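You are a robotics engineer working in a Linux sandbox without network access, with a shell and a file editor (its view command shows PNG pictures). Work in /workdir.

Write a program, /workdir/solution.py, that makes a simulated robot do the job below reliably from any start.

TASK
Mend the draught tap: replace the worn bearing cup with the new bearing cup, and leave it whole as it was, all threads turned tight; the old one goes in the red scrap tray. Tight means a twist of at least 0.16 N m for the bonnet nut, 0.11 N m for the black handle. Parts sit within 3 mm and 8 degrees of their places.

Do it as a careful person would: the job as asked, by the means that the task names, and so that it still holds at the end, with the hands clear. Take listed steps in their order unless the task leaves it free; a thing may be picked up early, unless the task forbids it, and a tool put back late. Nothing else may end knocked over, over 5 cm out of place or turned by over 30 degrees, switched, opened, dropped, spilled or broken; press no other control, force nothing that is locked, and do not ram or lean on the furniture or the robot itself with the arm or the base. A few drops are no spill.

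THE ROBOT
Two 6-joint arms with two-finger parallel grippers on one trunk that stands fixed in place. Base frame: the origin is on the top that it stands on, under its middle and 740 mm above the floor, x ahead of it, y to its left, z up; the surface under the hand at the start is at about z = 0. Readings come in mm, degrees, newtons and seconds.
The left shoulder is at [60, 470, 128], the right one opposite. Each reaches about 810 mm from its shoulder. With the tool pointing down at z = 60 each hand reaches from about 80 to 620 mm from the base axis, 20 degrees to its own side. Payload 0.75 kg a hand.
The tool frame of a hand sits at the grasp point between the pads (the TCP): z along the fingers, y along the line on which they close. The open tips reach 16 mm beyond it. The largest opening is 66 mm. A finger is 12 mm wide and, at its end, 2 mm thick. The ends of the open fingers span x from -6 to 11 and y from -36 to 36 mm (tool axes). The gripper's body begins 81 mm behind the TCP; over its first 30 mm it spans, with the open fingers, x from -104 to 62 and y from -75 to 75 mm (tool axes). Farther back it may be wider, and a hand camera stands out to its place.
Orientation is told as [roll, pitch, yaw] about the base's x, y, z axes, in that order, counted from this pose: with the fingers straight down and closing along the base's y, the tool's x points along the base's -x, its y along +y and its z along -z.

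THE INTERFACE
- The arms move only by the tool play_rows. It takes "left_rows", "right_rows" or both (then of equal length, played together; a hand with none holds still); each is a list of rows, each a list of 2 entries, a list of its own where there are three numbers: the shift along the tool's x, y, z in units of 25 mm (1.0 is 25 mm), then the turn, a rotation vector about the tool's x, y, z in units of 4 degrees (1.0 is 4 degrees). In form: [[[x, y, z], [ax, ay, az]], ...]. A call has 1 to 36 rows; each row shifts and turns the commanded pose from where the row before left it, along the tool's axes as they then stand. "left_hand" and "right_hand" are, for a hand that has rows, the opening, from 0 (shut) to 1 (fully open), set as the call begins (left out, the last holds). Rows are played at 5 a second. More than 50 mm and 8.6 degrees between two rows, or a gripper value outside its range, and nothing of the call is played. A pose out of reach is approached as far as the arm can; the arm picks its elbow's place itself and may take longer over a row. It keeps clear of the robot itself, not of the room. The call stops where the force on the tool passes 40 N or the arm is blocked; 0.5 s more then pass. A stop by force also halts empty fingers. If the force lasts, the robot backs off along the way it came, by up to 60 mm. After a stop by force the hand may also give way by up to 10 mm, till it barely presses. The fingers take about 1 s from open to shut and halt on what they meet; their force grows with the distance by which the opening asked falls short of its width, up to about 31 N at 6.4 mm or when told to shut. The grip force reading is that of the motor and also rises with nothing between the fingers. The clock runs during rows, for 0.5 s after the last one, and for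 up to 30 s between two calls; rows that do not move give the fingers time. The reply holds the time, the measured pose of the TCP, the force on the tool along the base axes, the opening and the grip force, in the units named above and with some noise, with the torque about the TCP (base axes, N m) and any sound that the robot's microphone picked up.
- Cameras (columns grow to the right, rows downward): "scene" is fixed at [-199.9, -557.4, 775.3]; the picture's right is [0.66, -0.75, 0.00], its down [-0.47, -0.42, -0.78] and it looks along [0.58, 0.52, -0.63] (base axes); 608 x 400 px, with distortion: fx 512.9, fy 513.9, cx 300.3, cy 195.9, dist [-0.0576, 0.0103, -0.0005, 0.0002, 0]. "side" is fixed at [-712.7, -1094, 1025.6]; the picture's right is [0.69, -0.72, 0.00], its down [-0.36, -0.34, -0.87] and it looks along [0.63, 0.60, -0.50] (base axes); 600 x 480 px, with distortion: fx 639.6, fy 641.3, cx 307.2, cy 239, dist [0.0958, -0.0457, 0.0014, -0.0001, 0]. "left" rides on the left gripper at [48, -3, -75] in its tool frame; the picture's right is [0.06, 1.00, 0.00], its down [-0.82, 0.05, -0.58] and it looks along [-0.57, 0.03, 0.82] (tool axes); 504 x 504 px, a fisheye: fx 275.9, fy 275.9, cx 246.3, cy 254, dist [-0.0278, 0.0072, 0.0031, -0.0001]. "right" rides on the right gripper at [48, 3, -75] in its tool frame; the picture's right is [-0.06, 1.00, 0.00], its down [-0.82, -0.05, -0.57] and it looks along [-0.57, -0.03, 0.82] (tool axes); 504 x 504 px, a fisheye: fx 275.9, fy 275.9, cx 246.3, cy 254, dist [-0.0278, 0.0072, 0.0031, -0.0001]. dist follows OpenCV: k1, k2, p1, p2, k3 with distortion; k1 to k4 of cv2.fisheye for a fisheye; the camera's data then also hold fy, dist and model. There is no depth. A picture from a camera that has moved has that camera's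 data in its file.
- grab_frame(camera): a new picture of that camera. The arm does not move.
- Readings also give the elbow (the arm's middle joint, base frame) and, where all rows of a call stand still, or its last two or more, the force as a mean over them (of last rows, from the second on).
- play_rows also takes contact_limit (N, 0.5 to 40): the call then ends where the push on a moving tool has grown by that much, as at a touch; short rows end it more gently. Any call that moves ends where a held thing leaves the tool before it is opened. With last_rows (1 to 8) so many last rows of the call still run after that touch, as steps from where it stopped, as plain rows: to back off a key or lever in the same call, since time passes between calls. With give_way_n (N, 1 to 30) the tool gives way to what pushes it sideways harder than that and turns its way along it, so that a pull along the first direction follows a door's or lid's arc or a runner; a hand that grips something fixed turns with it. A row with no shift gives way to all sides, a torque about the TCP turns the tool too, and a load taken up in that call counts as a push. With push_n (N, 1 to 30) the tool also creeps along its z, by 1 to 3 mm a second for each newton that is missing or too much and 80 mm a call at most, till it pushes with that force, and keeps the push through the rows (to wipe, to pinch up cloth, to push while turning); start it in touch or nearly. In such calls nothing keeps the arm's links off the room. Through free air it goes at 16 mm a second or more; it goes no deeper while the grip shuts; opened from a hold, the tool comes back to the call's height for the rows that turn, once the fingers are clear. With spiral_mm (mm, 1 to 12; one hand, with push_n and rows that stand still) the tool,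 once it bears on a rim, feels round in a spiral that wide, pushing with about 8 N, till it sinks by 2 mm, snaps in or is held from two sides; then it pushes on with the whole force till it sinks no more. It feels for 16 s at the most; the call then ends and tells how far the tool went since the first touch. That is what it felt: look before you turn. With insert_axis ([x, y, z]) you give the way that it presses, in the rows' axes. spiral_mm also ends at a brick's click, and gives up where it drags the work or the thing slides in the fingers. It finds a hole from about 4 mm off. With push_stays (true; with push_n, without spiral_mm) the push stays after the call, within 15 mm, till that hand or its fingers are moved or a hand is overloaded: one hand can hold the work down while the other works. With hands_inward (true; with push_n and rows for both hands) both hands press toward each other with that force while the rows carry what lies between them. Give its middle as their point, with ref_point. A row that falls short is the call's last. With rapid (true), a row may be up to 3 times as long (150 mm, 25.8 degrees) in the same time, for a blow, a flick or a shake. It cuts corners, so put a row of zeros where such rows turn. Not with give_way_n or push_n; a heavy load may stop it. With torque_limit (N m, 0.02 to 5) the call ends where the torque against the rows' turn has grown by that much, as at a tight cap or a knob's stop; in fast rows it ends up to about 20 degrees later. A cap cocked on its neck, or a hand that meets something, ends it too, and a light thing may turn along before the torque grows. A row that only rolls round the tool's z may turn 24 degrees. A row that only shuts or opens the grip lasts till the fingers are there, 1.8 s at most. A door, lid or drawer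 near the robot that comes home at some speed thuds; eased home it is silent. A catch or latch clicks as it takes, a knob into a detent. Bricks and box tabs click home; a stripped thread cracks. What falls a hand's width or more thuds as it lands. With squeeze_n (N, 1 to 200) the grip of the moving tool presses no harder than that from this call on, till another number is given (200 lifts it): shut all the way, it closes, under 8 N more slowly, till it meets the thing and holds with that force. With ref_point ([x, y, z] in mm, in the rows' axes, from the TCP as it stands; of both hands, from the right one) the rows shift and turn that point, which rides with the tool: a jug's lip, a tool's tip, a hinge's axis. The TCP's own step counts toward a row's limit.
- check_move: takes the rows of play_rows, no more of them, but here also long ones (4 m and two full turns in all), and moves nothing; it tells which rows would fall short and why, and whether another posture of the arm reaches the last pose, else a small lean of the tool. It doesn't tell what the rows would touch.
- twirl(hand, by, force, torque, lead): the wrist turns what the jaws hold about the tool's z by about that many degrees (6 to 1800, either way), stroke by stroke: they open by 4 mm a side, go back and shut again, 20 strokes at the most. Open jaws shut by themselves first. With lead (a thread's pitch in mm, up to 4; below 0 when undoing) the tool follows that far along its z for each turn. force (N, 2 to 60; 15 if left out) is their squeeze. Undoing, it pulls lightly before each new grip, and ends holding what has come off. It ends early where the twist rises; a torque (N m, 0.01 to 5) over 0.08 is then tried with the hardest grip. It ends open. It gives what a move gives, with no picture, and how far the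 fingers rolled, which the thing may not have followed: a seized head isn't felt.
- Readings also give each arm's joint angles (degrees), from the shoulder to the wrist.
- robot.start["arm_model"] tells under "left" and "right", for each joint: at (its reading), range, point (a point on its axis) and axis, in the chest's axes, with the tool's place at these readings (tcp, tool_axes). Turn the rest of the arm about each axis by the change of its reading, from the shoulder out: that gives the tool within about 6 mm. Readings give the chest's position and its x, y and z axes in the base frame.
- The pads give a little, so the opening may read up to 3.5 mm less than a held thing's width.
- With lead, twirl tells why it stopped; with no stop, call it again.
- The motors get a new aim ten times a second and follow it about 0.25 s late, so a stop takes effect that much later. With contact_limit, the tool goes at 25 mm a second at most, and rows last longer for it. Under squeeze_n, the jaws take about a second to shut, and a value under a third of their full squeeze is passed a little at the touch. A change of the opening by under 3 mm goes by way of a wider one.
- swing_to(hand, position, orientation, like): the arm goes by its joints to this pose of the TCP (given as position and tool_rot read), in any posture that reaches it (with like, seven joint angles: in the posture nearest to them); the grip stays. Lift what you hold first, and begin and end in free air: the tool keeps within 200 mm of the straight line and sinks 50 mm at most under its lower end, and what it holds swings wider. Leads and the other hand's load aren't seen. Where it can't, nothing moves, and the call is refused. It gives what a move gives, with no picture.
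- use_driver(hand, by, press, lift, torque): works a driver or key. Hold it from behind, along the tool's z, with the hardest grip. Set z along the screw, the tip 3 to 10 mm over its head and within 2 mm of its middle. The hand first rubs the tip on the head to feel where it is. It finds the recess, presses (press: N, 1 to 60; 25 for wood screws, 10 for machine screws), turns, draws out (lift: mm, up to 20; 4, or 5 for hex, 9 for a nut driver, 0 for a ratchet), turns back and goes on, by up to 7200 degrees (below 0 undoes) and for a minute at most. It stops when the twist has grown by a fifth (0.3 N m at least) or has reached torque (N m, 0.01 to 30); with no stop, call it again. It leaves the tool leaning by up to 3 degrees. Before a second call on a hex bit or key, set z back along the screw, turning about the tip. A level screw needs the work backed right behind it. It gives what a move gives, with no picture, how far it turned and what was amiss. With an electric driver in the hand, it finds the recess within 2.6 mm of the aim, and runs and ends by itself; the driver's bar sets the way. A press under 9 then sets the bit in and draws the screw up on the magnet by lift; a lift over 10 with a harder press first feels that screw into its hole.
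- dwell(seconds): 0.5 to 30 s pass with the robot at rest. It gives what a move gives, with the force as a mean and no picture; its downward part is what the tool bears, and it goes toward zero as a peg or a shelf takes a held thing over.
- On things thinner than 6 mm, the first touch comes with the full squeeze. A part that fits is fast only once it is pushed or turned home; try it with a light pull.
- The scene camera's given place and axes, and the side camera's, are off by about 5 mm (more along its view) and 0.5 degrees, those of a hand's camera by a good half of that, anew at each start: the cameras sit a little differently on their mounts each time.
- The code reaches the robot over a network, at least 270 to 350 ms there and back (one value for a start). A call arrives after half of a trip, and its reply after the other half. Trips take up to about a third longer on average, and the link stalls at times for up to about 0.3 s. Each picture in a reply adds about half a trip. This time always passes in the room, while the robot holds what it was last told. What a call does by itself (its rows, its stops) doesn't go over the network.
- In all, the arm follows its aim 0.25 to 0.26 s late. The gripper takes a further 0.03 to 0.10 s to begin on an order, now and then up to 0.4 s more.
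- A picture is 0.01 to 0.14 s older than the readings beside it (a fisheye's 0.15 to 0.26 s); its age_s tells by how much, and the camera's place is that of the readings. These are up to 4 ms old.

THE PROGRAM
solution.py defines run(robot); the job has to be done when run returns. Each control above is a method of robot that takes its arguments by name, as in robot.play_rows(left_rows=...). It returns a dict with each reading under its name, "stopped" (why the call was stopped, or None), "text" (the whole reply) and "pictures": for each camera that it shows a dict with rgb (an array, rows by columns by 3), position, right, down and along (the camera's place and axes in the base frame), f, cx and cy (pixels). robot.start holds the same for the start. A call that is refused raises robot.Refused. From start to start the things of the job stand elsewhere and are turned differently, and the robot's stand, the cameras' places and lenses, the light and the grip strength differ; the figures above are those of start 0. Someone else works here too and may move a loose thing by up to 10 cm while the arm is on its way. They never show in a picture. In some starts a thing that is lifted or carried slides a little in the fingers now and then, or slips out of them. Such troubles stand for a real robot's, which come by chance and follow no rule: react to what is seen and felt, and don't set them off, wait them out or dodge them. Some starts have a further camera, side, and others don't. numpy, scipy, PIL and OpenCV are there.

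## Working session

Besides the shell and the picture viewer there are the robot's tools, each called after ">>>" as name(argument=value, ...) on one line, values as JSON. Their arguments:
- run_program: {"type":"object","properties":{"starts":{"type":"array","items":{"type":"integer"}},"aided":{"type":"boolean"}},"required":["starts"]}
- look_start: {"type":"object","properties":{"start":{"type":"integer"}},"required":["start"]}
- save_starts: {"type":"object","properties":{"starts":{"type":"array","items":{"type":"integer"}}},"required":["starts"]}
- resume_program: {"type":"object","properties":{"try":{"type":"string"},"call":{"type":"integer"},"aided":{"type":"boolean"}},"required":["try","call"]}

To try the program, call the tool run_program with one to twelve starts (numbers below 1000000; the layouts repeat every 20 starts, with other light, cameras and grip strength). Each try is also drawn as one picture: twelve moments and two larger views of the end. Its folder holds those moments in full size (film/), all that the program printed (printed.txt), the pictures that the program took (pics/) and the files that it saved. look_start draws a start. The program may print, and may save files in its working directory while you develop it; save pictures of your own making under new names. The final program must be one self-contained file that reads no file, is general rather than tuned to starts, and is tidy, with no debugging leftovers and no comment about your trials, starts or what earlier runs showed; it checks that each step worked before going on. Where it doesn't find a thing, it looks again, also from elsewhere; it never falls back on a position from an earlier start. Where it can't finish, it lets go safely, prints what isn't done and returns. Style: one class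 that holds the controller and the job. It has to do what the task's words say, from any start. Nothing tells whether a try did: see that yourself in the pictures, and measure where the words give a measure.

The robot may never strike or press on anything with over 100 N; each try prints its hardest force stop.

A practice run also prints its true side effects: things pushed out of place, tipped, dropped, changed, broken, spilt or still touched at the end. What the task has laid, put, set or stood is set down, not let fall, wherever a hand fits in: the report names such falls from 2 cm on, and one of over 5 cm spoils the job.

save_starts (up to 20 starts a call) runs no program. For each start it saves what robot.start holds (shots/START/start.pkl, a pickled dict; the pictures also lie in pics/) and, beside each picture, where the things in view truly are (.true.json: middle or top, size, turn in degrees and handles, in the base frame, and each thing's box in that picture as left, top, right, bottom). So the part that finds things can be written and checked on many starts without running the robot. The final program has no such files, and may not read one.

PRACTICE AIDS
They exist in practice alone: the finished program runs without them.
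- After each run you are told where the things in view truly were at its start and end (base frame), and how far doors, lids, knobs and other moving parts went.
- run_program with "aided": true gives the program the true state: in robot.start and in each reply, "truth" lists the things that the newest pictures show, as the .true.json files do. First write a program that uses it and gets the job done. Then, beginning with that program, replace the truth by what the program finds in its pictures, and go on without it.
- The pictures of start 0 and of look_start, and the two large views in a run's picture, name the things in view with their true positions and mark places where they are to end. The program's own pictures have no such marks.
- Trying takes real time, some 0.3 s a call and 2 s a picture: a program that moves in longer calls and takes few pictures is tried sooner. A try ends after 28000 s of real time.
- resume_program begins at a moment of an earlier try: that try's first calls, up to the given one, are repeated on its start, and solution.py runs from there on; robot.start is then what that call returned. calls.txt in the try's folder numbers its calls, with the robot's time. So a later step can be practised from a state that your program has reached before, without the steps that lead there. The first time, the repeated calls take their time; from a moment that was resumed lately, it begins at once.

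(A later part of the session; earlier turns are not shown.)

```bash
cd /workdir; cat src/30_arm.py
```

```text
class TapMender:
    """The controller of both arms, and the job."""

    def __init__(self, robot):
        self.robot = robot
        self.arms = [make_arm(robot.start, hand) for hand in HANDS]
        self.note(robot.start)
        for arm in self.arms:
            arm.aim = arm.read
            mounted = make_view(robot.start["pictures"][arm.name]).pose @ np.linalg.inv(arm.camera)
            arm.camera_offset = mounted[:3, 3] - arm.read[:3, 3]
        self.steps = ([(self.strip, part) for part in (HANDLE, COLLAR, NUT, WASHER)] + [(self.scrap, WORN_CUP)]
                      + [(self.refit, part) for part in (NEW_CUP, WASHER, NUT, COLLAR, HANDLE)] + [(self.straighten, HANDLE)])
        self.work = None
        self.stack = {WORN_CUP, WASHER, NUT, COLLAR, HANDLE}
        self.places = {}
        self.tray = None
        self.overviews = []
        self.table_votes, self.paper_votes = np.zeros((2,) + CHART.shape[:2])
        self.from_things = self.from_paper = np.full(CHART.shape[:2], 500.0)

    # ------------------------------------------------------------ readings and rows

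    def note(self, reply):
        for arm in self.arms:
            if arm.name + "_position" in reply:
                turn = Rotation.from_euler("xyz", reply[arm.name + "_tool_rot"], degrees=True).as_matrix()
                arm.read = frame(turn @ FINGERS_DOWN, reply[arm.name + "_position"])
                coarse = np.radians(np.array(reply[arm.name + "_joint angles"])[JOINTS])
                fine = inverse(arm, arm.read, coarse)
                arm.joints = coarse if fine is None else fine
                arm.opening = reply[arm.name + "_opening"]
                arm.force = np.array(reply[arm.name + "_force"])
                arm.twist = reply[arm.name + "_torque"][2]

    def call(self, control, **arguments):
        reply = getattr(self.robot, control)(**arguments)
        self.note(reply)
        return reply

    def tool(self, arm):
        """Where the tool truly is on the bench."""
        return true_tool(arm, arm.joints, arm.errors)

    def foot(self, arm):
        """Where the held part's foot is on the bench."""
        return (self.tool(arm) @ arm.hold)[:3, 3]

    def play(self, arm, aims, opening=None):
        """Play one row for each aim. A stop, or the loss of the held part, is a mishap."""
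        options = {} if opening is None else {arm.name + "_hand": float(np.clip(opening / FULL_OPENING, 0, 1))}
        arm.parked = False
        for first in range(0, len(aims), 36):
            rows = []
            for aim in aims[first:first + 36]:
                step, arm.aim = np.linalg.inv(arm.aim) @ aim, aim
                rows.append([(step[:3, 3] / 25).tolist(), (np.degrees(rotvec(step[:3, :3])) / 4).tolist()])
            stopped = self.call("play_rows", **{arm.name + "_rows": rows}, **options)["stopped"]
            if stopped:
                arm.aim = arm.read
            if arm.part and arm.opening < arm.part.width - 5:
                part, arm.part = arm.part, None
                raise Mishap(f"the {part.name} left the fingers")
            if stopped:
                raise Mishap(f"the {arm.name} arm was stopped: {stopped}")

    def shift(self, arm, shift, pace=10):
        self.play(arm, line(arm.aim, shifted(arm.aim, shift), pace))

    def roll(self, arm, degrees, pitch=0.0, pace=23.9, rest=0):
        """Roll about the tool's axis, anticlockwise from above, rising by a pitch for each turn."""
        count = int(np.ceil(abs(degrees) / pace + 1e-6))
        aims = [arm.aim @ frame(rotation(-UP * np.radians(angle)), -UP * pitch * angle / 360)
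                for angle in np.linspace(0, degrees, count + 1)[1:]]
        self.play(arm, aims + aims[-1:] * rest)

    def rolled(self, arm):
        """How far the wrist is rolled, anticlockwise from above, in degrees."""
        return arm.side * np.degrees(arm.joints[5])

    # ------------------------------------------------------------ moves on the bench

    def aim_for(self, arm, pose):
        joints = joints_for(arm, pose, arm.joints)
        if joints is None:
            raise Mishap(f"a pose is out of the {arm.name} arm's reach")
        return forward(arm, joints)[0]

    def tool_for(self, arm, point, yaw):
        """The tool pose that brings the TCP, or the held part's foot, upright to a point."""
        if arm.part is None:
            return within_reach(arm, upright(point, yaw))
        return within_reach(arm, frame(rotation(UP * np.radians(yaw)), point) @ np.linalg.inv(arm.hold), point)

    def move(self, arm, pose, offset=None, pace=20):
        """Go to a bench pose in a straight line, with the aim set off by what the arm is known to miss."""
        aim = nudged(self.aim_for(arm, pose), arm.droop if offset is None else offset)
        self.play(arm, line(arm.aim, aim, pace))

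    def rise(self, arm, height, pace=12):
        """Go straight up until the TCP is at this height."""
        pose = self.tool(arm)
        pivot = self.foot(arm) if arm.part else pose[:3, 3]
        lift = UP * max(0, height - pose[2, 3])
        self.move(arm, within_reach(arm, shifted(pose, lift), pivot + lift), arm.droop - arm.drag, pace)

    def settle_at(self, arm, pose, within=0.7, tries=4):
        """Come to rest at a bench pose, correcting the aim by what the readings still miss."""
        goal = self.aim_for(arm, pose)
        for _ in range(tries):
            aim = nudged(goal, arm.droop)
            self.play(arm, line(arm.aim, aim, 20) + shrinking_spiral(arm, aim))
            miss = difference(goal, arm.read)
            if miss[5] < -4 and arm.force[2] > 11:
                raise Mishap(f"the {arm.name} hand meets something on its way down")
            arm.droop = arm.droop + miss * [0.7, 0.7, 0.7, 1, 1, 1]
            if np.linalg.norm(miss[3:] * [1, 1, 0.5]) < within:
                break

    def lower_to(self, arm, pose, top=20, within=1.5):
        """Come down on a bench pose in steps, each of which corrects what the one before missed.
        Gives the offset with which the aim should go on downward."""
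        def above(height):
            pivot = (pose @ arm.hold if arm.part else pose)[:3, 3] + UP * height
            return within_reach(arm, shifted(pose, UP * height), pivot)
        self.settle_at(arm, above(top), within)
        offset = arm.droop + arm.drag
        for height in (10, 4) + (0,) * 7:
            self.move(arm, above(height), offset, 5)
            miss = difference(self.aim_for(arm, above(height)), arm.read)
            offset = offset + miss * [0.3, 0.3, 0.3, 0.8, 0.8, 0.6] * (1 if height else 0.7)
            if height == 4:
                arm.drag = offset - arm.droop
            if height == 0 and (arm.part or (abs(miss[5]) < 2 and level_distance(miss[3:], 0) < 2.5)):
                return offset
        raise Mishap(f"the {arm.name} hand does not come to its place")

    def feel_down(self, arm, height):
        """Go on down in small steps until the held part rests, as it should at this height, then ease off."""
        heights, stalled = [self.foot(arm)[2]], 2
        while len(heights) <= stalled or heights[-1 - stalled] - heights[-1] > 1.6:
            self.shift(arm, -2.5 * UP)
            heights.append(self.foot(arm)[2])
            stalled = 2 if heights[-1] < height + 2.5 else 3
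            if heights[-1] < height - 12:
                raise Mishap(f"the {arm.part.name} found no rest")
        self.shift(arm, 2 * stalled * UP)

    def room(self, points, without=None):
        """How far each point is from the things on the table, apart from one part."""
        things, paper, height = on_chart(self.from_things, points), on_chart(self.from_paper, points), points[..., 2]
        posts = [(np.zeros(3), 17, 125), (np.zeros(3), 13, 212 if HANDLE in self.stack else LEVER_TOP),
                 (base_pose(self.arms[0], self.arms[0].errors)[:3, 3], 60, 1000)]
        posts += [([x, 0, 0], 24, 92) for x in (-25, 25, 50)]
        posts += [(foot, part.radius, part.height) for part, foot in self.places.items() if part is not without]
        distances = [np.hypot(things, shortfall(32, height)), np.hypot(paper + 0.25 * height, shortfall(270, height))]
        for foot, radius, top in posts:
            aside, over = level_distance(points, foot) - radius, height - top
            distances.append(np.where((aside > 0) & (over > 0), np.hypot(aside, over), np.maximum(aside, over)))
        return np.min(distances, 0)

    def hand_points(self, arm):
        points = gripper_points(arm.opening)
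        if arm.part is None:
            return points
        return np.vstack([points, apply(arm.hold, circle(arm.part.radius, 0, np.arange(6)))])

    def travel(self, arm, pose, opening=None):
        """Go to a pose in the open along the clearest of some routes."""
        goal = posture(arm, pose)
        if goal is None:
            raise Mishap(f"a pose is out of the {arm.name} arm's reach")
        ends, points, best = (self.tool(arm), pose), self.hand_points(arm), None
        heights = np.array([0, 100, 180]) + arm.hold[2, 3] if arm.part else (0, 130, 200, 260)
        for height, back in itertools.product(heights, (0, 110)) if arm.oriented else [(0, 0)]:
            corners = [posture(arm, within_reach(arm, shifted(end, UP * shortfall(end[2, 3], height)
                                                              + back * unit((shoulder(arm) - end[:3, 3]) * [1, 1, 0]))))
                       for end in ends if back or end[2, 3] < height]
            if any(corner is None for corner in corners):
                continue
            route = [arm.joints]
            for corner in corners + [goal]:
                route += joint_line(arm, route[-1], corner, 30 if arm.part else 40) + [corner]
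            swept = np.array([apply(true_tool(arm, joints, arm.errors), points) for joints in route])
            gaps = np.minimum(self.room(swept), swept[..., 2] + 10).min(1)
            cost = (shortfall(gaps, 45) ** 2 + 3 * shortfall(gaps, 20) ** 2 + 15).sum()
            if best is None or cost < best[0]:
                best = (cost, route)
        aims = [nudged(forward(arm, joints)[0], arm.droop) for joints in best[1][1:]]
        self.play(arm, line(arm.aim, aims[0], 45) + aims[1:], opening)

    def before_chest(self, arm, x, y, z, yaw):
        """A bench pose given in the base frame, with y and yaw counted toward the arm's own side."""
        return within_reach(arm, base_pose(arm, arm.errors) @ upright([x, arm.side * y, z], arm.side * yaw))

    def park(self, arm):
        if not arm.parked:
            self.travel(arm, self.before_chest(arm, 280, 440, 300, 0))
            arm.parked = True

    def use(self, arm):
        """Clear the bench of the other arm, and let this one learn its errors if it has not yet."""
        self.park(self.other(arm))
        if arm.oriented and not arm.studied:
            self.study(arm)
        return arm

    def other(self, arm):
        return next(other for other in self.arms if other is not arm)

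    # ------------------------------------------------------------ looking

    def picture(self, arm):
        """A picture from the hand's camera, once the arm has come to rest."""
        view = make_view(self.call("grab_frame", camera=arm.name)["pictures"][arm.name])
        fine = inverse(arm, shifted(view.pose @ np.linalg.inv(arm.camera), -arm.camera_offset), arm.joints)
        view.joints, view.opening = arm.joints if fine is None else fine, arm.opening
        return view

    def look(self, arm):
        view = self.picture(arm)
        view.fit = locate(arm, view)
        return view

    def chart(self, view):
        """Add what a picture shows of the free table, the leaflet and the tray to the chart."""
        pixels = project(view, CHART)
        colour = sample(view.colour, pixels)
        seen = in_picture(view, pixels) & (level_distance(CHART, view.pose[:3, 3]) < 1.9 * view.pose[2, 3])
        self.table_votes += seen & is_table(colour)
        self.paper_votes += seen & has_tint(colour, WHITE)
        if self.tray is None:
            self.spot_tray(view)
        paper = ndimage.binary_opening(ndimage.binary_closing(self.paper_votes > self.table_votes, iterations=2), iterations=4)
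        things = ndimage.binary_opening(self.table_votes == 0)
        self.from_things, self.from_paper = (CELL * ndimage.distance_transform_edt(~cells) if cells.any()
                                             else np.full(cells.shape, 500.0) for cells in (things, paper))
        self.overviews.append(view)

    def spot_tray(self, view):
        """Take the tray's place from a picture, if it shows there."""
        self.tray = find_tray(view)
        if self.tray is not None:
            self.table_votes[level_distance(CHART, self.tray) < 50] = 0

    def orient(self, arm):
        """Look round from above until the camera's mount is known and the tap is found."""
        self.use(arm)
        views, mounted = [], False
        for place in LOOKOUTS:
            self.travel(arm, self.before_chest(arm, *place))
            views.append(self.picture(arm))
            mounted = mounted or (len(views) >= 3 and fit_mount(arm, views))
            if mounted and find_tap(arm, views):
                arm.oriented = True
                for view in views:
                    self.chart(view)
                return
        raise Unfinished(f"the {arm.name} hand's camera did not find the tap")

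    def study(self, arm):
        """Look at the tap's plate from several sides and heights to learn the arm's errors."""
        home = shoulder(arm)
        beyond = shortfall(530, level_distance(home, 0))
        seen = 0
        for bearing, distance, height in ((0, 150, 230), (0, 165, 100), (45, 155, 150), (20, 150, 220),
                                          (-40, 160, 135), (-35, 150, 230)):
            angle = np.arctan2(home[1], home[0]) + arm.side * np.radians(bearing)
            self.travel(arm, self.tool_for(arm, circle(distance + beyond / 2, height, angle), np.degrees(angle) + 180))
            view = self.look(arm)
            seen += view.fit is not None
            self.chart(view)
        if seen < 3:
            raise Unfinished(f"the {arm.name} hand's camera cannot make out the tap's plate")
        arm.studied = True
```

```bash
cd /workdir; cat src/40_job.py
```

```text
    # ------------------------------------------------------------ gripping

    def grip(self, arm, part, foot, view=None):
        """Shut the fingers on a part whose foot stands here, as a picture just taken shows it or else by the arm's
        model, and check that they hold it."""
        error = np.zeros(6) if view is None else difference(view.tool, self.tool(arm))
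        self.play(arm, [arm.aim], opening=0)
        if abs(arm.opening - part.width) > 3:
            raise Mishap(f"the fingers did not close on the {part.name}")
        tool = nudged(self.tool(arm), error)
        axis, middle = unit(UP @ tool[:3, :3] * [1, 0, 1]), foot + UP * min(part.grip, 0.6 * part.height)
        origin = apply(np.linalg.inv(tool), middle) * [1, 0, 1] - axis * (middle - foot)[2]
        arm.part, arm.hold = part, frame(np.transpose([np.cross([0, 1, 0], axis), [0, 1, 0], axis]), origin)

    def let_go(self, arm, gap=26):
        opening, arm.part = arm.opening + gap, None
        self.play(arm, [arm.aim], opening=opening)

    def check_hold(self, arm):
        """See how the part lies in the fingers; gives the picture."""
        view = self.look(arm)
        hold, support = fit_held(view, arm.part, arm.hold)
        if support > 0.45:
            arm.hold = hold
        return view

    def grip_pose(self, arm, part, foot, yaw):
        """The tool pose around a standing part; a thin ring is taken by the middle of the fingertips."""
        pose = upright(foot + UP * part.grip, yaw) @ frame(origin=[0 if part.thread else -2, 0, 0])
        return within_reach(arm, pose, foot + UP * part.height / 2)

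    def best_grip(self, arm, part, foot):
        """The score and the yaw of the clearest and most upright way to stand the hand around a part."""
        points, choices = gripper_points(2 * part.radius + 28), [(-np.inf, 0)]
        for yaw in range(-180, 180, 15):
            pose = self.grip_pose(arm, part, foot, yaw)
            joints = posture(arm, pose)
            if joints is not None:
                gap = self.room(apply(pose, points), part)
                low = apply(pose, points)[:, 2] < 40
                choices.append((min(gap[~low].min(), 30) + 0.5 * min(gap[low].min(), 12) - 0.6 * lean_of(pose)
                                - 150 * abs(pose[2, 1]) - 2 * abs(joints[5]), yaw))
        return max(choices)

    def best_arm(self, part, foot):
        return max(self.arms, key=lambda arm: self.best_grip(arm, part, foot)[0] + 10 * (arm is self.work))

    # ------------------------------------------------------------ on the table

    def free_spot(self, *arms):
        """A free place on the table near the tap that these arms reach well."""
        base = base_pose(arms[0], arms[0].errors)[:3, 3]
        cost = (np.abs(level_distance(CHART, 0) - 150) + 6 * shortfall(self.room(CHART), 60)
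                + 2 * shortfall(self.from_paper, 160) + 4 * shortfall(level_distance(CHART, base), 200))
        for arm in arms:
            span = level_distance(CHART, shoulder(arm))
            cost += 0.3 * span + 4 * (shortfall(545, span) + shortfall(span, 270))
        return CHART[np.unravel_index(cost.argmin(), cost.shape)]

    def spots(self, view, part, near, reach):
        """What spot_part gives, less what lies on the tap, the leaflet or another part."""
        others = [(foot, other.radius + 4) for other, foot in self.places.items() if other is not part]
        return [(score, foot) for score, foot in spot_part(view, part, near, reach)
                if on_chart(self.from_paper, foot) > 10
                and all(level_distance(foot, other) > gap for other, gap in others + [(np.zeros(3), 45)])]

    def find_part(self, view, part, near):
        return confirm_part(view, part, [near] + [foot for _, foot in self.spots(view, part, near, 140)])

    def sightings(self, part, views):
        """Places where these pictures may show the part, likeliest first."""
        spots, places = [spot for view in views for spot in self.spots(view, part, np.zeros(3), 600)], []
        while len(places) < 3:
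            weights = [sum(score ** 3 for score, other in spots if level_distance(foot, other) < 20) + own ** 3
                       for own, foot in spots]
            if max(weights, default=0) < 0.2:
                break
            places.append(spots[int(np.argmax(weights))][1])
            spots = [spot for spot in spots if level_distance(spot[1], places[-1]) >= 25]
        return places

    def whereabouts(self, part):
        """Places to look for a part: where it was last, then whatever pictures from elsewhere suggest."""
        if part in self.places:
            yield self.places[part]
        for arm in (self.work, self.other(self.work)):
            self.use(arm)
            views = []
            for place in LOOKOUTS:
                self.travel(arm, self.before_chest(arm, *place), opening=FULL_OPENING)
                views.append(self.look(arm))
                self.chart(views[-1])
            yield from self.sightings(part, views)

    def close_in(self, part, foot, taker):
        """Follow a part with the camera and grip it. Gives the arm, or None where the part is not there."""
        arm = None
        for _ in range(7):
            if arm is None:
                arm = self.use(taker or self.best_arm(part, foot))
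                yaw = self.best_grip(arm, part, foot)[1]
                self.travel(arm, self.grip_pose(arm, part, foot + UP * 75, yaw), opening=2 * part.radius + 28)
                seen = self.find_part(self.look(arm), part, foot)
                if seen is None:
                    return None
                moved, foot = level_distance(seen, foot), seen
                self.places[part] = foot
                if moved > 20:
                    arm = None
                    continue
            self.lower_to(arm, self.grip_pose(arm, part, foot, yaw))
            view = self.look(arm)
            seen = self.find_part(view, part, foot)
            if seen is not None:
                self.places[part] = foot = seen
                ahead, aside, below = apply(np.linalg.inv(view.tool), self.grip_pose(arm, part, foot, yaw)[:3, 3])
                if abs(ahead) < 1.8 and abs(aside) < 3.5 and abs(below) < 2.5:
                    self.grip(arm, part, foot, view)
                    return arm
            if seen is None or np.hypot(ahead, aside) > 8:
                self.rise(arm, part.grip + 75)
                arm = None
        raise Mishap(f"the hand did not get round the {part.name}")

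    def pick_up(self, part, taker=None):
        for foot in self.whereabouts(part):
            arm = self.close_in(part, foot, taker)
            if arm:
                self.rise(arm, part.grip + 45)
                self.check_hold(arm)
                self.places.pop(part)
                return arm
        raise Unfinished(f"the {part.name} was not found")

    def hover(self, arm, spot):
        """Carry the held part to above a place; gives the yaw to set it down with."""
        yaw = self.best_grip(arm, arm.part, spot)[1]
        self.travel(arm, self.tool_for(arm, spot + UP * 60, yaw))
        return yaw

    def set_down(self, arm, spot, yaw):
        """Lower the held part until it stands, let go and draw back; gives a picture of it."""
        part = arm.part
        self.lower_to(arm, self.tool_for(arm, spot + UP * 7, yaw), within=4)
        self.feel_down(arm, spot[2])
        if self.foot(arm)[2] > spot[2] + 7:
            raise Mishap(f"something is in the way of the {part.name}")
        self.places[part] = self.foot(arm) * [1, 1, 0]
        self.let_go(arm)
        self.rise(arm, part.grip + 70)
        return self.look(arm)

    def put_aside(self, arm, *takers):
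        """Stand the held part on a free place of the table."""
        part, spot = arm.part, self.free_spot(arm, *takers)
        yaw = self.hover(arm, spot)
        self.check_hold(arm)
        seen = self.find_part(self.set_down(arm, spot, yaw), part, self.places[part])
        if seen is None:
            raise Mishap(f"the {part.name} does not stand where it was put")
        self.places[part] = seen

    # ------------------------------------------------------------ at the tap

    def at_tap(self, arm, aside, back, height):
        """The pose, looking across the tap, with the TCP or the held part's foot off the lever's axis by so much."""
        return self.tool_for(arm, np.array([-aside, arm.side * back, height], float), -90 * arm.side)

    def reach_round(self, arm, part):
        """Stand the open fingers around a part on the tap; the handle is entered from the side."""
        pose = self.grip_pose(arm, part, UP * part.seat, -90 * arm.side)
        if part is HANDLE:
            self.travel(arm, self.at_tap(arm, 0, 85, pose[2, 3]), opening=FULL_OPENING)
            self.move(arm, pose)
            self.look(arm)
            self.settle_at(arm, pose)
        else:
            self.travel(arm, self.at_tap(arm, 0, 0, LEVER_TOP + 35), opening=2 * part.radius + 28)
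            self.look(arm)
            self.lower_to(arm, pose)

    def leave_tap(self, arm):
        """Draw the open hand back from the tap."""
        if HANDLE in self.stack:
            self.roll(arm, self.side_roll(arm))
            self.move(arm, self.at_tap(arm, 0, 85, self.tool(arm)[2, 3]))
        else:
            self.rise(arm, LEVER_TOP + 25)

    def side_roll(self, arm):
        """The roll that makes the hand look across the tap."""
        return arm.side * np.degrees(posture(arm, self.at_tap(arm, 0, 0, LEVER_TOP))[5]) - self.rolled(arm)

    def regrip(self, arm, roll, recentre=False):
        """Open, roll the wrist to this angle, and shut again on the same part."""
        part, hold = arm.part, arm.hold
        self.let_go(arm, 22)
        self.roll(arm, roll - self.rolled(arm))
        if recentre:
            self.look(arm)
            x, y, _ = -self.tool(arm)[:3, 0]
            self.settle_at(arm, upright(UP * (part.seat + part.grip + 3), np.degrees(np.arctan2(y, x))), 1.0, 2)
        self.grip(arm, part, UP * part.seat)
        arm.hold = hold

    def unscrew(self, arm):
        """Undo the held part stroke by stroke until a light pull lifts it."""
        part, turned = arm.part, 0
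        while turned < part.thread.run + 2400:
            self.regrip(arm, -ROLL_END)
            self.roll(arm, 2 * ROLL_END, PITCH)
            turned += 2 * ROLL_END
            if turned > part.thread.run + 200:
                aim, before = arm.aim, arm.read[2, 3]
                while arm.aim[2, 3] < aim[2, 3] + 22 and arm.force[2] > -10:
                    self.shift(arm, 6 * UP, 3)
                    if arm.read[2, 3] > before + 5:
                        return
                self.play(arm, line(arm.aim, aim, 4))
        raise Unfinished(f"the {part.name} does not come off")

    def take_off(self, part):
        """Take the topmost part off the tap."""
        arm = self.use(self.work)
        self.reach_round(arm, part)
        self.grip(arm, part, UP * part.seat)
        if part.thread:
            self.unscrew(arm)
        self.rise(arm, LEVER_TOP + 18 + arm.hold[2, 3], 8)
        self.stack.remove(part)
        return arm

    def find_lever(self, arm):
        """See from three sides where the tip of the loose lever leans to."""
        self.travel(arm, self.at_tap(arm, 0, 25, LEVER_TOP + 25), opening=FULL_OPENING)
        tips = []
        for turn in (0, 35, -35):
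            yaw = turn - 90 * arm.side
            self.move(arm, self.tool_for(arm, circle(-25, 162, np.radians(yaw)), yaw))
            tip, support = fit_upright(hues(self.look(arm)), LEVER, np.zeros(3), 3.5)
            tips.append(tip * [1, 1, 0] * (support > 0.4))
        self.rise(arm, LEVER_TOP + 25)
        return np.median(tips, 0)

    def feel_round(self, arm, pose, height):
        """Where the held part has stopped above this height, press toward the pose in widening circles until it sinks."""
        aim, angles = nudged(self.aim_for(arm, pose), arm.droop), np.linspace(0, 2 * np.pi, 8, endpoint=False)
        radius = 2
        while radius < 9 and self.foot(arm)[2] > height:
            radius += 1
            self.play(arm, line(arm.aim, aim, 10)[:-1] + [shifted(aim, step) for step in circle(radius, 0, angles)])
        if radius > 2:
            self.play(arm, [shifted(aim, step) for step in circle(np.linspace(radius, 0, 16), 0, np.tile(angles, 2))])
        if self.foot(arm)[2] > height:
            raise Mishap(f"the {arm.part.name} does not go down the lever")

    def thread_on(self, arm, tip):
        """Slide the held part over the lever's tip and down until it rests."""
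        def at_height(place, height):
            return self.tool_for(arm, place + UP * height, -90 * arm.side)
        part, axis = arm.part, np.zeros(3)
        mouth, rest = 0, part.seat
        if part.thread:
            mouth, rest = part.thread.mouth, part.seat + (part.thread.run + 170) * PITCH / 360
        entry = LEVER_TOP - mouth
        self.travel(arm, self.at_tap(arm, 70, 0, LEVER_TOP + 22))
        self.check_hold(arm)
        self.move(arm, at_height(tip, LEVER_TOP + 22))
        offset = self.lower_to(arm, at_height(tip, entry + 2), mouth + 18, 0.7)
        self.move(arm, at_height(tip, entry - 9), offset, 2.5)
        self.feel_round(arm, at_height(tip, entry - 9), entry - 3.5)
        if rest + 5 < self.foot(arm)[2]:
            self.move(arm, at_height(axis, rest + 5), offset, 5)
        self.feel_down(arm, rest)
        self.feel_round(arm, at_height(axis, rest - 2), rest + 3.5)

    def tighten(self, arm, run):
        """Screw the held part down, briskly for so many degrees and then by feel, until its twist is reached."""
        part, turned, idle, twists = arm.part, 0, [], []
        self.regrip(arm, ROLL_END, True)
        while turned < part.thread.run + 1200:
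            left = self.rolled(arm) + ROLL_END
            if left < 12:
                self.regrip(arm, ROLL_END)
                twists = []
                continue
            step = 4 if twists and twists[-1] > 0.06 else np.clip(run - turned, 12, min(left, 165))
            self.roll(arm, -step, PITCH, 16, 3)
            turned += step
            twists.append(arm.twist - np.median(idle or [0.08]))
            if twists[-1] < 0.06:
                idle.append(arm.twist)
            if np.mean(twists[-2:]) > part.thread.twist or (len(twists) > 14 and min(twists[-14:]) > 0.06):
                if max(twists) < part.thread.twist - 0.06:
                    raise Mishap(f"the fingers slip on the {part.name} before it is tight")
                self.roll(arm, 12)
                return
        raise Mishap(f"the {part.name} does not get tight")

    # ------------------------------------------------------------ the steps

    def strip(self, part):
        """Take a part off the tap and stand it on the table."""
        if part in self.stack:
            self.put_aside(self.take_off(part))
        elif part not in self.places:
            self.put_aside(self.pick_up(part))

    def seek_tray(self):
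        """Look round until the tray's place is known."""
        for arm, place in itertools.product((self.work, self.other(self.work)), LOOKOUTS):
            if self.tray is None:
                self.travel(self.use(arm), self.before_chest(arm, *place))
                self.chart(self.look(arm))
        if self.tray is None:
            raise Unfinished("the scrap tray was not found")

    def scrap(self, part):
        """Put the worn part into the tray, by way of the table where only the other arm reaches the tray."""
        self.seek_tray()
        arm = self.take_off(part) if part in self.stack else self.pick_up(part)
        for _ in range(5):
            self.seek_tray()
            taker = self.best_arm(part, self.tray)
            if taker is not arm and level_distance(self.tray, shoulder(arm)) > 655:
                self.put_aside(self.use(arm), taker)
                arm = self.pick_up(part, taker)
            expected, yaw = self.tray, self.hover(self.use(arm), self.tray + UP * 4)
            self.spot_tray(self.check_hold(arm))
            if self.tray is not None and level_distance(expected, self.tray) < 20:
                view = self.set_down(arm, self.tray + UP * 4, yaw)
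                self.spot_tray(view)
                self.seek_tray()
                if level_distance(self.places[part], self.tray) > 35:
                    raise Mishap(f"the {part.name} is not in the tray")
                return
        raise Mishap("the tray did not stay put")

    def refit(self, part):
        """Put a part back on the tap."""
        arm, run = self.work, 0
        if part in self.stack:
            self.reach_round(self.use(arm), part)
            self.grip(arm, part, UP * part.seat)
        else:
            tip = self.find_lever(self.use(arm))
            taker = self.pick_up(part)
            if taker is not arm or lean_of(arm.hold) > 6:
                self.put_aside(taker, arm)
                self.pick_up(part, arm)
            self.thread_on(arm, tip)
            self.stack.add(part)
            run = part.thread.run if part.thread else 0
        if part.thread:
            self.tighten(arm, run)
        self.let_go(arm, 40 if part.thread else 26)
        self.leave_tap(arm)

    def straighten(self, part):
        """Pinch the handle from two sides until it stands over its place."""
        arm = self.use(self.work)
        for _ in range(4):
            self.travel(arm, self.at_tap(arm, 0, 45, part.seat + part.grip + 30), opening=FULL_OPENING)
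            foot, support = fit_upright(self.look(arm), part, UP * part.seat, 6)
            if support > 0.4 and level_distance(foot, 0) < 1.8:
                return
            self.reach_round(arm, part)
            for turn in (90, -90):
                self.grip(arm, part, UP * part.seat)
                self.let_go(arm, 40)
                self.roll(arm, arm.side * turn)
            self.leave_tap(arm)
        raise Unfinished(f"the {part.name} does not stand straight")

    def free_hands(self):
        """Stand on the table what a hand carries, and bring the hands into the open."""
        for arm in sorted(self.arms, key=lambda arm: arm.parked):
            at_tap = level_distance(self.tool(arm)[:3, 3], 0) < 25
            if arm.part and arm.part not in self.stack:
                self.rise(arm, (LEVER_TOP + 18 if at_tap else 50) + arm.hold[2, 3])
                self.put_aside(self.use(arm))
            elif at_tap:
                self.let_go(arm, 30)
                self.leave_tap(arm)
            elif not arm.parked:
                self.let_go(arm, 20)
                self.rise(arm, 110)

    def recover(self, part):
        """Free the hands, and feel whether a part that is not on the table sits on the tap."""
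        self.free_hands()
        if part not in self.places:
            arm = self.use(self.work)
            self.stack.add(part)
            self.reach_round(arm, part)
            self.play(arm, [arm.aim], opening=0)
            found = abs(arm.opening - part.width) < 3
            self.let_go(arm, 40 if part.thread else 26)
            self.leave_tap(arm)
            if not found:
                self.stack.remove(part)

    def attempt(self, step, part):
        """Do a step, and after a mishap recover and do it again."""
        trouble = None
        for _ in range(5):
            try:
                if trouble:
                    self.recover(part)
                return step(part)
            except Mishap as mishap:
                trouble = str(mishap)
                print(f"Trying again: {trouble}.")
        raise Unfinished(trouble)

    def mend(self):
        for arm in self.arms:
            self.orient(arm)
        self.work = self.use(min(self.arms, key=lambda arm: level_distance(shoulder(arm), 0)))
        for foot in self.sightings(NEW_CUP, self.overviews)[:1]:
            self.places[NEW_CUP] = foot
        while self.steps:
            self.attempt(*self.steps[0])
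            del self.steps[0]
        self.park(self.work)

    def give_up(self, trouble):
        """Let go safely and say what is left to do."""
        print(f"Giving up: {trouble}.")
        print("Not done:", ", ".join(f"{step.__name__} the {part.name}" for step, part in self.steps) or "clear the hands")
        try:
            if self.work:
                self.free_hands()
                for arm in self.arms:
                    self.park(arm)
        except (Mishap, Unfinished, self.robot.Refused) as further:
            print(f"The hands may not be clear: {further}.")


def run(robot):
    mender = TapMender(robot)
    try:
        mender.mend()
    except (Mishap, Unfinished, robot.Refused) as trouble:
        mender.give_up(trouble)
```

```bash
cd /workdir; cat dev/y2.py; cat dev/hooks.py; cat dev/build.sh dev/sm.sh dev/lg.sh dev/ed.py dev/r5.py dev/core.py; ls runs
```

```text
TILT = 40


def leaning(part, middle, yaw, tilt):
    axes = rotation(UP * np.radians(yaw)) @ rotation([0, np.radians(tilt), 0]) @ FINGERS_DOWN
    return frame(axes, middle) @ frame(origin=[-3, 0, min(part.radius - 3.5, 10) - TIP])


def stance(self, arm, part, pose):
    joints = posture(arm, pose)
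    if joints is None: return -np.inf
    local = gripper_points(2 * part.radius + 28)
    local = np.vstack([local, local[:72] - 30 * UP])
    gap, low = self.room(apply(pose, local), part), local[:, 2] > -25
    return min(gap[~low].min(), 30) + 0.5 * min(gap[low].min(), 12) - 2 * abs(joints[5]) - 50 * shortfall(joints[4], 0.8) - 50 * shortfall(joints[2], 0.8)


def wide_spot(self, arm, part):
    base = base_pose(arm, arm.errors)[:3, 3]
    span = level_distance(CHART, shoulder(arm))
    cost = (np.abs(level_distance(CHART, 0) - 150) * 0.3 + 3 * shortfall(self.room(CHART, part), 130) + 2 * shortfall(self.from_paper, 200) + 4 * shortfall(level_distance(CHART, base), 200)
            + 4 * (shortfall(480, span) + shortfall(span, 300)))
    return CHART[np.unravel_index(cost.argmin(), cost.shape)]


def quarter(s, arm, part, middle, axis, spot):
    lying = abs(axis[2]) < 0.5
    bearing = np.degrees(np.arctan2(axis[1], axis[0]))
    ways = [(bearing, TILT), (bearing + 180, -TILT)] if lying else list(itertools.product(range(0, 360, 30), (TILT, -TILT)))
    yaw, tilt = max(ways, key=lambda w: stance(s, arm, part, leaning(part, middle, *w)))
    pose = leaning(part, middle, yaw, tilt)
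    print('quarter', part.name, middle, axis, yaw, tilt, stance(s, arm, part, pose))
    s.travel(arm, shifted(pose, 60 * UP), opening=2 * part.radius + 28)
    s.stackname.append('tilted'); s.look(arm)
    s.lower_to(arm, pose); v = s.look(arm); s.stackname.pop()
    t = s.T[part.name]; print('   true centre in tool', apply(np.linalg.inv(v.tool), np.r_[np.array(t['centre'][:2]) - s.origin, t['centre'][2]]), 'expected', apply(np.linalg.inv(v.tool), middle))
    s.play(arm, [arm.aim], opening=0); print('   open', arm.opening)
    tool = s.tool(arm)
    up = np.array([1, 1, 1]) * (UP @ tool[:3, :3]) * [-1, 0, 1]; up = unit(up)
    height = part.height / 2 if lying else min(part.radius, 11.3 if part is HANDLE else 99)
    arm.part, arm.hold = part, frame(np.transpose([np.cross([0, 1, 0], up), [0, 1, 0], up]), apply(np.linalg.inv(tool), middle) * [1, 0, 1] - up * height)
    own_axis = axis @ tool[:3, :3]
    s.rise(arm, 75)
    yaw = max(range(-180, 180, 15), key=lambda y: min(stance(s, arm, part, leaning(part, spot + UP * height, y, t)) for t in (TILT, -TILT)))
    s.travel(arm, s.tool_for(arm, spot + UP * 40, yaw))
    s.stackname.append('turned'); s.set_down(arm, spot, yaw); s.stackname.pop()
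    axis = s.tool(arm)[:3, :3] @ own_axis
    axis = unit(axis * ([0, 0, 1] if lying else [1, 1, 0]))
    t = s.T[part.name]
    print('   now', s.places[part], axis, np.array(t['centre'][:2]) - s.origin, t)
    s.places[part] = np.r_[np.array(t['centre'][:2]) - s.origin, 0]
    return s.places[part] + UP * height, axis


def photos(s, arm, part, middle, axis, tag):
    s.stackname.append(tag + '_' + part.name.split()[-1] + '_%d' % np.degrees(np.arctan2(axis[1], axis[0])))
    home = np.degrees(np.arctan2(*(middle - shoulder(arm))[1::-1]))
    for yaw in (home - 70, home, home + 70):
        s.travel(arm, within_reach(arm, upright(middle * [1, 1, 0] + UP * (part.grip + 75), yaw)), opening=FULL_OPENING)
        s.look(arm)
    s.stackname.append('far' + s.stackname[-1])
    for place in LOOKOUTS[:3]:
        s.travel(arm, s.before_chest(arm, *place)); s.look(arm)
    s.stackname.pop(); s.stackname.pop()


def run(robot):
    s = Dev(robot)
    try:
        s.steps = s.steps[:3]
        s.mend()
        arm = s.work
        s.put_aside(s.pick_up(NEW_CUP), arm)
        s.use(arm)
        for part in (NEW_CUP, NUT, HANDLE, COLLAR):
            spot = wide_spot(s, arm, part); print('spot', spot)
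            s.pick_up(part, arm); s.set_down(arm, spot, s.hover(arm, spot))
            middle, axis = s.places[part] + UP * part.height / 2, UP
            if part is HANDLE:
                middle, axis = quarter(s, arm, part, middle, axis, spot); photos(s, arm, part, middle, axis, 'lying')
                middle, axis = quarter(s, arm, part, middle, axis, spot)
            else:
                photos(s, arm, part, middle, axis, 'up')
                middle, axis = quarter(s, arm, part, middle, axis, spot); photos(s, arm, part, middle, axis, 'lying')
                middle, axis = quarter(s, arm, part, middle, -axis, spot); photos(s, arm, part, middle, axis, 'head')
                if part is not COLLAR:
                    middle, axis = quarter(s, arm, part, middle, -UP, spot); photos(s, arm, part, middle, axis, 'lying')
                    middle, axis = quarter(s, arm, part, middle, axis, spot)
            s.put_aside(s.pick_up(part, arm))
    except Exception: print(traceback.format_exc())


import pickle, time, os, traceback
np.set_printoptions(linewidth=200, suppress=True, precision=1)
_fit_held, _confirm_part, _fit_upright = fit_held, confirm_part, fit_upright
DEV = None
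_log = open('log.txt', 'w', buffering=1)
_print = print
_trace = open('trace.txt', 'w', buffering=1)
def print(*a, **k):
    _print(*a, **k, file=_log)
    if a and str(a[0]).startswith(('Trying', 'Giving', 'Not done', 'Traceback')): _print(*a)


def truth_foot(name):
    t = DEV.T.get(name)
    if t is None or DEV.origin is None: return None
    return np.r_[np.array(t['centre'][:2]) - DEV.origin, t['foot_top_z'][0]]


def fit_held(view, part, expected):
    hold, sup = _fit_held(view, part, expected)
    t = truth_foot(part.name) if part.name in view.truth else None
    print(f'    held {part.name} sup {sup:.2f} exp', expected[:3, 3], 'fit', hold[:3, 3], 'tilt %.1f' % np.degrees(difference(hold, expected)[1]), '' if t is None else f'true {apply(np.linalg.inv(view.tool), t)} tilt {DEV.T[part.name]["tilt"]}')
    return hold, sup


def confirm_part(view, part, guesses):
    foot = _confirm_part(view, part, guesses)
    print(f'    find {part.name} near', guesses[0], '->', foot, 'true', truth_foot(part.name) if part.name in view.truth else '')
    return foot


def fit_upright(view, part, foot, reach, rise=0.3):
    f, sup = _fit_upright(view, part, foot, reach, rise)
    if part is LEVER or foot[2] > 50:
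        t = DEV.T.get('ball lever' if part is LEVER else part.name, {})
        print(f'    fit {part.name}', f, 'sup %.2f' % sup, t.get('centre'), t.get('tilt'), t.get('yaw'))
    return f, sup


class Dev(TapMender):
    ncall = 0; t = 0; origin = None; depth = 0

    def __init__(self, robot):
        global DEV
        DEV = self; self.T = {}; self.stackname = []
        TapMender.__init__(self, robot)
        for t in robot.start.get('truth', []):
            if t['name'] in ('black handle', 'bonnet nut'): self.origin = np.array(t['centre'][:2])

    def call(self, control, **a):
        r = TapMender.call(self, control, **a)
        self.ncall += 1; self.last = r
        if 'truth' in r: self.T.update({t['name']: t for t in r['truth']})
        if control != 'grab_frame':
            self.t = r['t']
            for arm in self.arms:
                if arm.name + '_rows' in a:
                    R = base_pose(arm, arm.errors)[:3, :3]; d = difference(arm.aim, arm.read)
                    _trace.write(f'{self.ncall} {"/".join(self.stackname[-2:])} {arm.name[0]} n={len(a[arm.name + "_rows"])} tool {self.tool(arm)[:3, 3]} aim-read {R @ d[3:]} rot {np.degrees(R @ d[:3])} op {arm.opening} F {r[arm.name + "_force"]} q {np.degrees(arm.joints)}\n')
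            extra = [l for l in r['text'].split('\n') if not l.startswith(('left', 'right', 'chest', 't:', 'stops so far'))]
            if r['stopped'] or 'push_n' in a or any(l.strip() for l in extra):
                print(f'  ! [{self.ncall} t={r["t"]}]', {k: v for k, v in a.items() if 'rows' not in k}, ' '.join(extra)[:300])
                if r['stopped']:
                    for arm in self.arms:
                        if arm.name + '_rows' in a: print('    at', self.tool(arm)[:3, 3], 'open', arm.opening, 'ff', r[arm.name + '_finger_force'], 'F', r[arm.name + '_force'], 'T', r[arm.name + '_torque'], arm.part and self.T.get(arm.part.name))
        return r

    def picture(self, arm):
        view = TapMender.picture(self, arm)
        view.raw = self.last['pictures'][arm.name]; view.truth = {t['name']: t for t in self.last.get('truth', [])}
        view.name = f'v{self.ncall:03d}_{arm.name[0]}_' + ([n for n in self.stackname if n not in ('lower_to', 'settle_at')] or [''])[-1]
        cv2.imwrite(view.name + '.png', view.raw['rgb'][:, :, ::-1])
        self.dump(arm, view)
        return view

    def dump(self, arm, view):
        pickle.dump(dict(pic={k: v for k, v in view.raw.items() if k != 'rgb'}, pose=view.pose, tool=getattr(view, 'tool', None), joints=view.joints, hand=arm.name,
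                         opening=arm.opening, errors=arm.errors, bench=arm.bench, truth=list(view.truth.values()), origin=self.origin,
                         part=arm.part and arm.part.name, hold=arm.hold, places={p.name: f for p, f in self.places.items()}), open(view.name + '.pkl', 'wb'))

    def look(self, arm):
        view = TapMender.look(self, arm)
        self.dump(arm, view)
        if self.stackname[-1:] == ['study']: print(view.fit and (view.fit.support, round(float(np.linalg.norm(view.fit.change[3:])), 1)), end=' ')
        return view

    def chart(self, view):
        TapMender.chart(self, view)
        im = np.dstack([np.clip(self.from_paper, 0, 255), np.clip(self.from_things * 2, 0, 255), 255 * (self.table_votes == 0)]).astype(np.uint8)
        cv2.imwrite('chart.png', cv2.resize(im[::-1, ::-1], None, fx=3, fy=3, interpolation=0))

    def roll(self, arm, degrees, pitch=0.0, pace=23.9, rest=0):
        TapMender.roll(self, arm, degrees, pitch, pace, rest)
        if rest: print(f'{degrees:.0f}:{100 * arm.twist:.0f}'.replace('-12:', ''), end=' '); self.turned -= degrees
        elif pitch: print('    stroke', self.tool(arm)[:3, 3], 'Tz', arm.twist, 'open', arm.opening)

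    def lower_to(self, arm, pose, *a, **k):
        n = self.ncall
        o = TapMender.lower_to(self, arm, pose, *a, **k)
        print(f'    lower n={self.ncall - n}', pose[:3, 3], 'miss', difference(pose, self.tool(arm)) * [57, 57, 57, 1, 1, 1], 'droop', arm.droop[3:], 'drag', arm.drag[3:], 'lean %.1f' % lean_of(pose))
        return o

    def feel_down(self, arm, most):
        n = self.ncall; z = self.foot(arm)
        ok = TapMender.feel_down(self, arm, most)
        print(f'    feel n={self.ncall - n}', z, '->', self.foot(arm), 'F', self.last[arm.name + '_force'])
        return ok

    def feel_round(self, arm, pose, height):
        n = self.ncall; z = self.foot(arm)
        try: TapMender.feel_round(self, arm, pose, height)
        finally: print(f'    round n={self.ncall - n}', z, '->', self.foot(arm) if arm.part else None, 'F', self.last.get(arm.name + '_force'))

    def tighten(self, arm, run):
        self.turned = 0
        try: TapMender.tighten(self, arm, run)
        finally: print('\n    TURNED', round(self.turned), 'at', self.tool(arm)[:3, 3], [(k, self.T[k]['foot_top_z'][0], self.T[k]['yaw'], self.T[k]['tilt']) for k in (arm.part and arm.part.name, 'ball lever') if k in self.T])

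    def grip(self, arm, part, foot, view=None):
        p0 = self.tool(arm)[:3, 3]
        try: TapMender.grip(self, arm, part, foot, view)
        finally:
            if self.stackname[-1] != 'regrip': print(f'    grip {part.name} open', arm.opening, 'force', self.last[arm.name + '_finger_force'], 'hold', arm.hold[:3, 3] if arm.part else None, 'crept', self.tool(arm)[:3, 3] - p0)


def traced(name, loud):
    f = getattr(Dev, name)
    def g(self, *a, **k):
        if loud: print(f'{"  " * (loud - 1)}{name} [{self.ncall} t={self.t:.0f}]', *[getattr(x, 'name', x) for x in a if not callable(x)])
        self.stackname.append(name)
        try: return f(self, *a, **k)
        finally: self.stackname.pop()
    g.__name__ = name
    setattr(Dev, name, g)


for _n, _l in dict(orient=1, study=1, strip=1, scrap=1, refit=1, straighten=1, take_off=2, put_aside=2, pick_up=2, close_in=2, thread_on=2, tighten=2, start_thread=0, find_lever=0,
                   set_down=2, regrip=0, lower_to=0, settle_at=0, travel=0, rise=0, feel_down=0, feel_round=0, check_hold=0, reach_round=0, seek_tray=0, recover=1, give_up=1).items():
    if hasattr(TapMender, _n): traced(_n, _l)


def run(robot):
    s = Dev(robot)
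    try:
        try: s.mend()
        except (Mishap, Unfinished, robot.Refused) as e:
            print(traceback.format_exc()); s.give_up(e)
    except Exception: print(traceback.format_exc())
    print('end', s.ncall, s.t, 'cpu %.0f' % time.process_time())
#!/bin/bash
# build.sh [extra] : development build with logging ; build.sh final : the clean program
cd /workdir
if [ "$1" = final ]; then cat src/*.py > solution.py; else cat src/*.py dev/hooks.py ${1:+dev/$1} > solution.py; fi
python3 -c "import ast;ast.parse(open('solution.py').read())"; python3 -m pyflakes solution.py 2>/dev/null | head
#!/bin/bash
# short summary of runs
for d in /workdir/runs/$1*; do echo "== $(basename $d)"; grep -h -A1 '^  ! ' $d/log.txt | grep -v '^--' | cut -c1-250 | head -${2:-12}; grep -h 'Trying\|Giving\|Not done\|TURNED\|Error\|round n=[1-9]\|-> None\|fit black\|end [0-9]' $d/log.txt | sed 's/  */ /g; s/\[ /[/g' | cut -c1-200; done
#!/bin/bash
# lg.sh dir [from] : condensed log
sed -n "/${2:-.}/,\$p" /workdir/runs/$1/log.txt | grep -v '^  ! .*} stops so far[^a-z]*the hardest at [0-9]* N *$' | sed 's/  */ /g; s/\[ /[/g; s/-12 //g; s/\] \[0\./ ./g' | cut -c1-${3:-260}
import glob
def rep(old,new,count=1):
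    hits=[f for f in sorted(glob.glob('/workdir/src/*.py')) if old in open(f).read()]
    assert len(hits)==1,(hits,old)
    s=open(hits[0]).read(); assert count==0 or s.count(old)==count,(s.count(old),old)
    open(hits[0],'w').write(s.replace(old,new))
def redef(name,new,indent=''):
    """replace a whole def (with its body) by new text"""
    import re
    pat=re.compile(r'^'+indent+r'def '+name+r'\(.*?(?=^\n*'+indent+r'(?:def |class |# ---)|^\n*def |\Z)',re.S|re.M)
    hits=[f for f in sorted(glob.glob('/workdir/src/*.py')) if pat.search(open(f).read())]
    assert len(hits)==1,(hits,name)
    s=open(hits[0]).read(); m=pat.search(s)
    open(hits[0],'w').write(s[:m.start()]+(new.strip('\n')+'\n' if new.strip() else '')+(s[m.end():] if new.strip() else s[m.end():].lstrip('\n')))
def meth(name,new): redef(name,new,'    ')
from r3 import *
import time,sys
F=[f for f in sorted(glob.glob('/workdir/runs/027_start45/v*_r_[ulh]*_*.pkl')) if re.search(r'_(up|lying|head)_(\w+?)_(.*).pkl',f)]
for i in range(0,len(F),3):
    m=re.search(r'_(up|lying|head)_(\w+?)_(.*).pkl',F[i]); V=[lv(f) for f in F[i:i+3]]; v=V[0]
    part=PARTS[N[m.group(2)]]; t=v.d['places'][part.name]
    t0=time.time(); print(v.name,end=' ')
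    r=how_it_lies(V,part,t+([12,3,0] if part is HANDLE else [3,-3,0]))
    print(r and (r[0]-t, r[1]),'%.1fs'%(time.time()-t0))
import glob,pickle,json,os
for f in sorted(glob.glob('/workdir/src/[0-2]*.py')): exec(compile(open(f).read(),f,'exec'))
np.set_printoptions(linewidth=200,suppress=True,precision=2)
def rpy(v): return Rotation.from_euler('xyz',v,degrees=True).as_matrix()@FINGERS_DOWN
def hview(arm,st,pic):
    h=arm.name; v0=make_view(st['pictures'][h]); off=(v0.pose@np.linalg.inv(arm.camera))[:3,3]-st[h+'_position']
    v=make_view(pic); T=v.pose@np.linalg.inv(arm.camera); T[:3,3]-=off; v.joints=inverse(arm,T,arm.joints); v.rgb=pic['rgb']; return v
def save(f,rgb): cv2.imwrite(f,np.ascontiguousarray(rgb[:,:,::-1]))
def truth(S):
    d={}
    for f in glob.glob(f'/workdir/shots/{S}/pics/*.true.json'):
        for t in json.load(open(f))['things']: d[t['name']]=t
    return d
def lv(f):
    """load a dev view"""
    f=f if f.startswith('/') else '/workdir/runs/'+f
    f=f[:-4] if f.endswith(('.png','.pkl')) else f
    d=pickle.load(open(f+'.pkl','rb')); rgb=cv2.imread(f+'.png')[:,:,::-1]
    v=make_view(dict(d['pic'],rgb=rgb)); v.pose=d['pose']; v.tool=d['tool']; v.rgb=rgb; v.opening=d['opening']; v.name=f.split('/')[-2].replace('_start','s')+'/'+f.split('/')[-1]
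    v.truth={t['name']:t for t in (d['truth'] or [])}; v.d=d
    return v
def overlay(v,centre,half,curves=(),pts=(),size=500,gamma=0.7):
    c=np.round(centre).astype(int); S=size/(2*half)
    M=np.array([[S,0,-(c[0]-half)*S],[0,S,-(c[1]-half)*S]],float)
    im=cv2.warpAffine((255*(v.rgb/255.)**gamma).astype(np.uint8),M,(size,size),flags=cv2.INTER_CUBIC)
    for cv_ in curves:
        p=(cv_-(c-half))*S
        for q in p: cv2.circle(im,tuple(np.round(q).astype(int).tolist()),1,(0,255,255),-1)
    for ps in pts:
        for q in (ps-(c-half))*S: cv2.circle(im,tuple(np.round(q).astype(int).tolist()),1,(255,0,255),-1)
    im=np.ascontiguousarray(im[::-1,::-1]); cv2.putText(im,v.name,(3,14),0,0.5,(255,255,0),1); return im
def sheet(ims,cols=3,f='/workdir/dev/a.png'):
    ims=list(ims)
    while len(ims)%cols: ims.append(ims[0]*0)
    save(f,np.vstack([np.hstack(ims[i:i+cols]) for i in range(0,len(ims),cols)]))
PARTS={p.name:p for p in (NEW_CUP,WORN_CUP,WASHER,NUT,COLLAR,HANDLE)}
def tfoot(v,name):
    t=v.truth.get(name)
    return None if t is None else np.r_[np.array(t['centre'][:2])-v.d['origin'],t['foot_top_z'][0]]
def views(pat): return [lv(f) for f in sorted(glob.glob('/workdir/runs/'+pat+'.pkl'))]
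002_start0
003_start0
004_start0
004_start5
005_start0
006_start0
007_start0
008_start0
009_start0
010_start0
011_start0
012_start0
013_start0
014_start0
015_start0
016_start0
017_start0
018_start0
019_start0
019_start5
020_start0
020_start5
021_start0
021_start5
022_start1
022_start11
023_start12
023_start13
023_start15
023_start6
024_start13
024_start2
024_start3
024_start4
025_start11
025_start13
026_start20
026_start27
026_start28
026_start29
026_start30
026_start34
026_start36
026_start37
026_start38
026_start39
027_start27
027_start45
```

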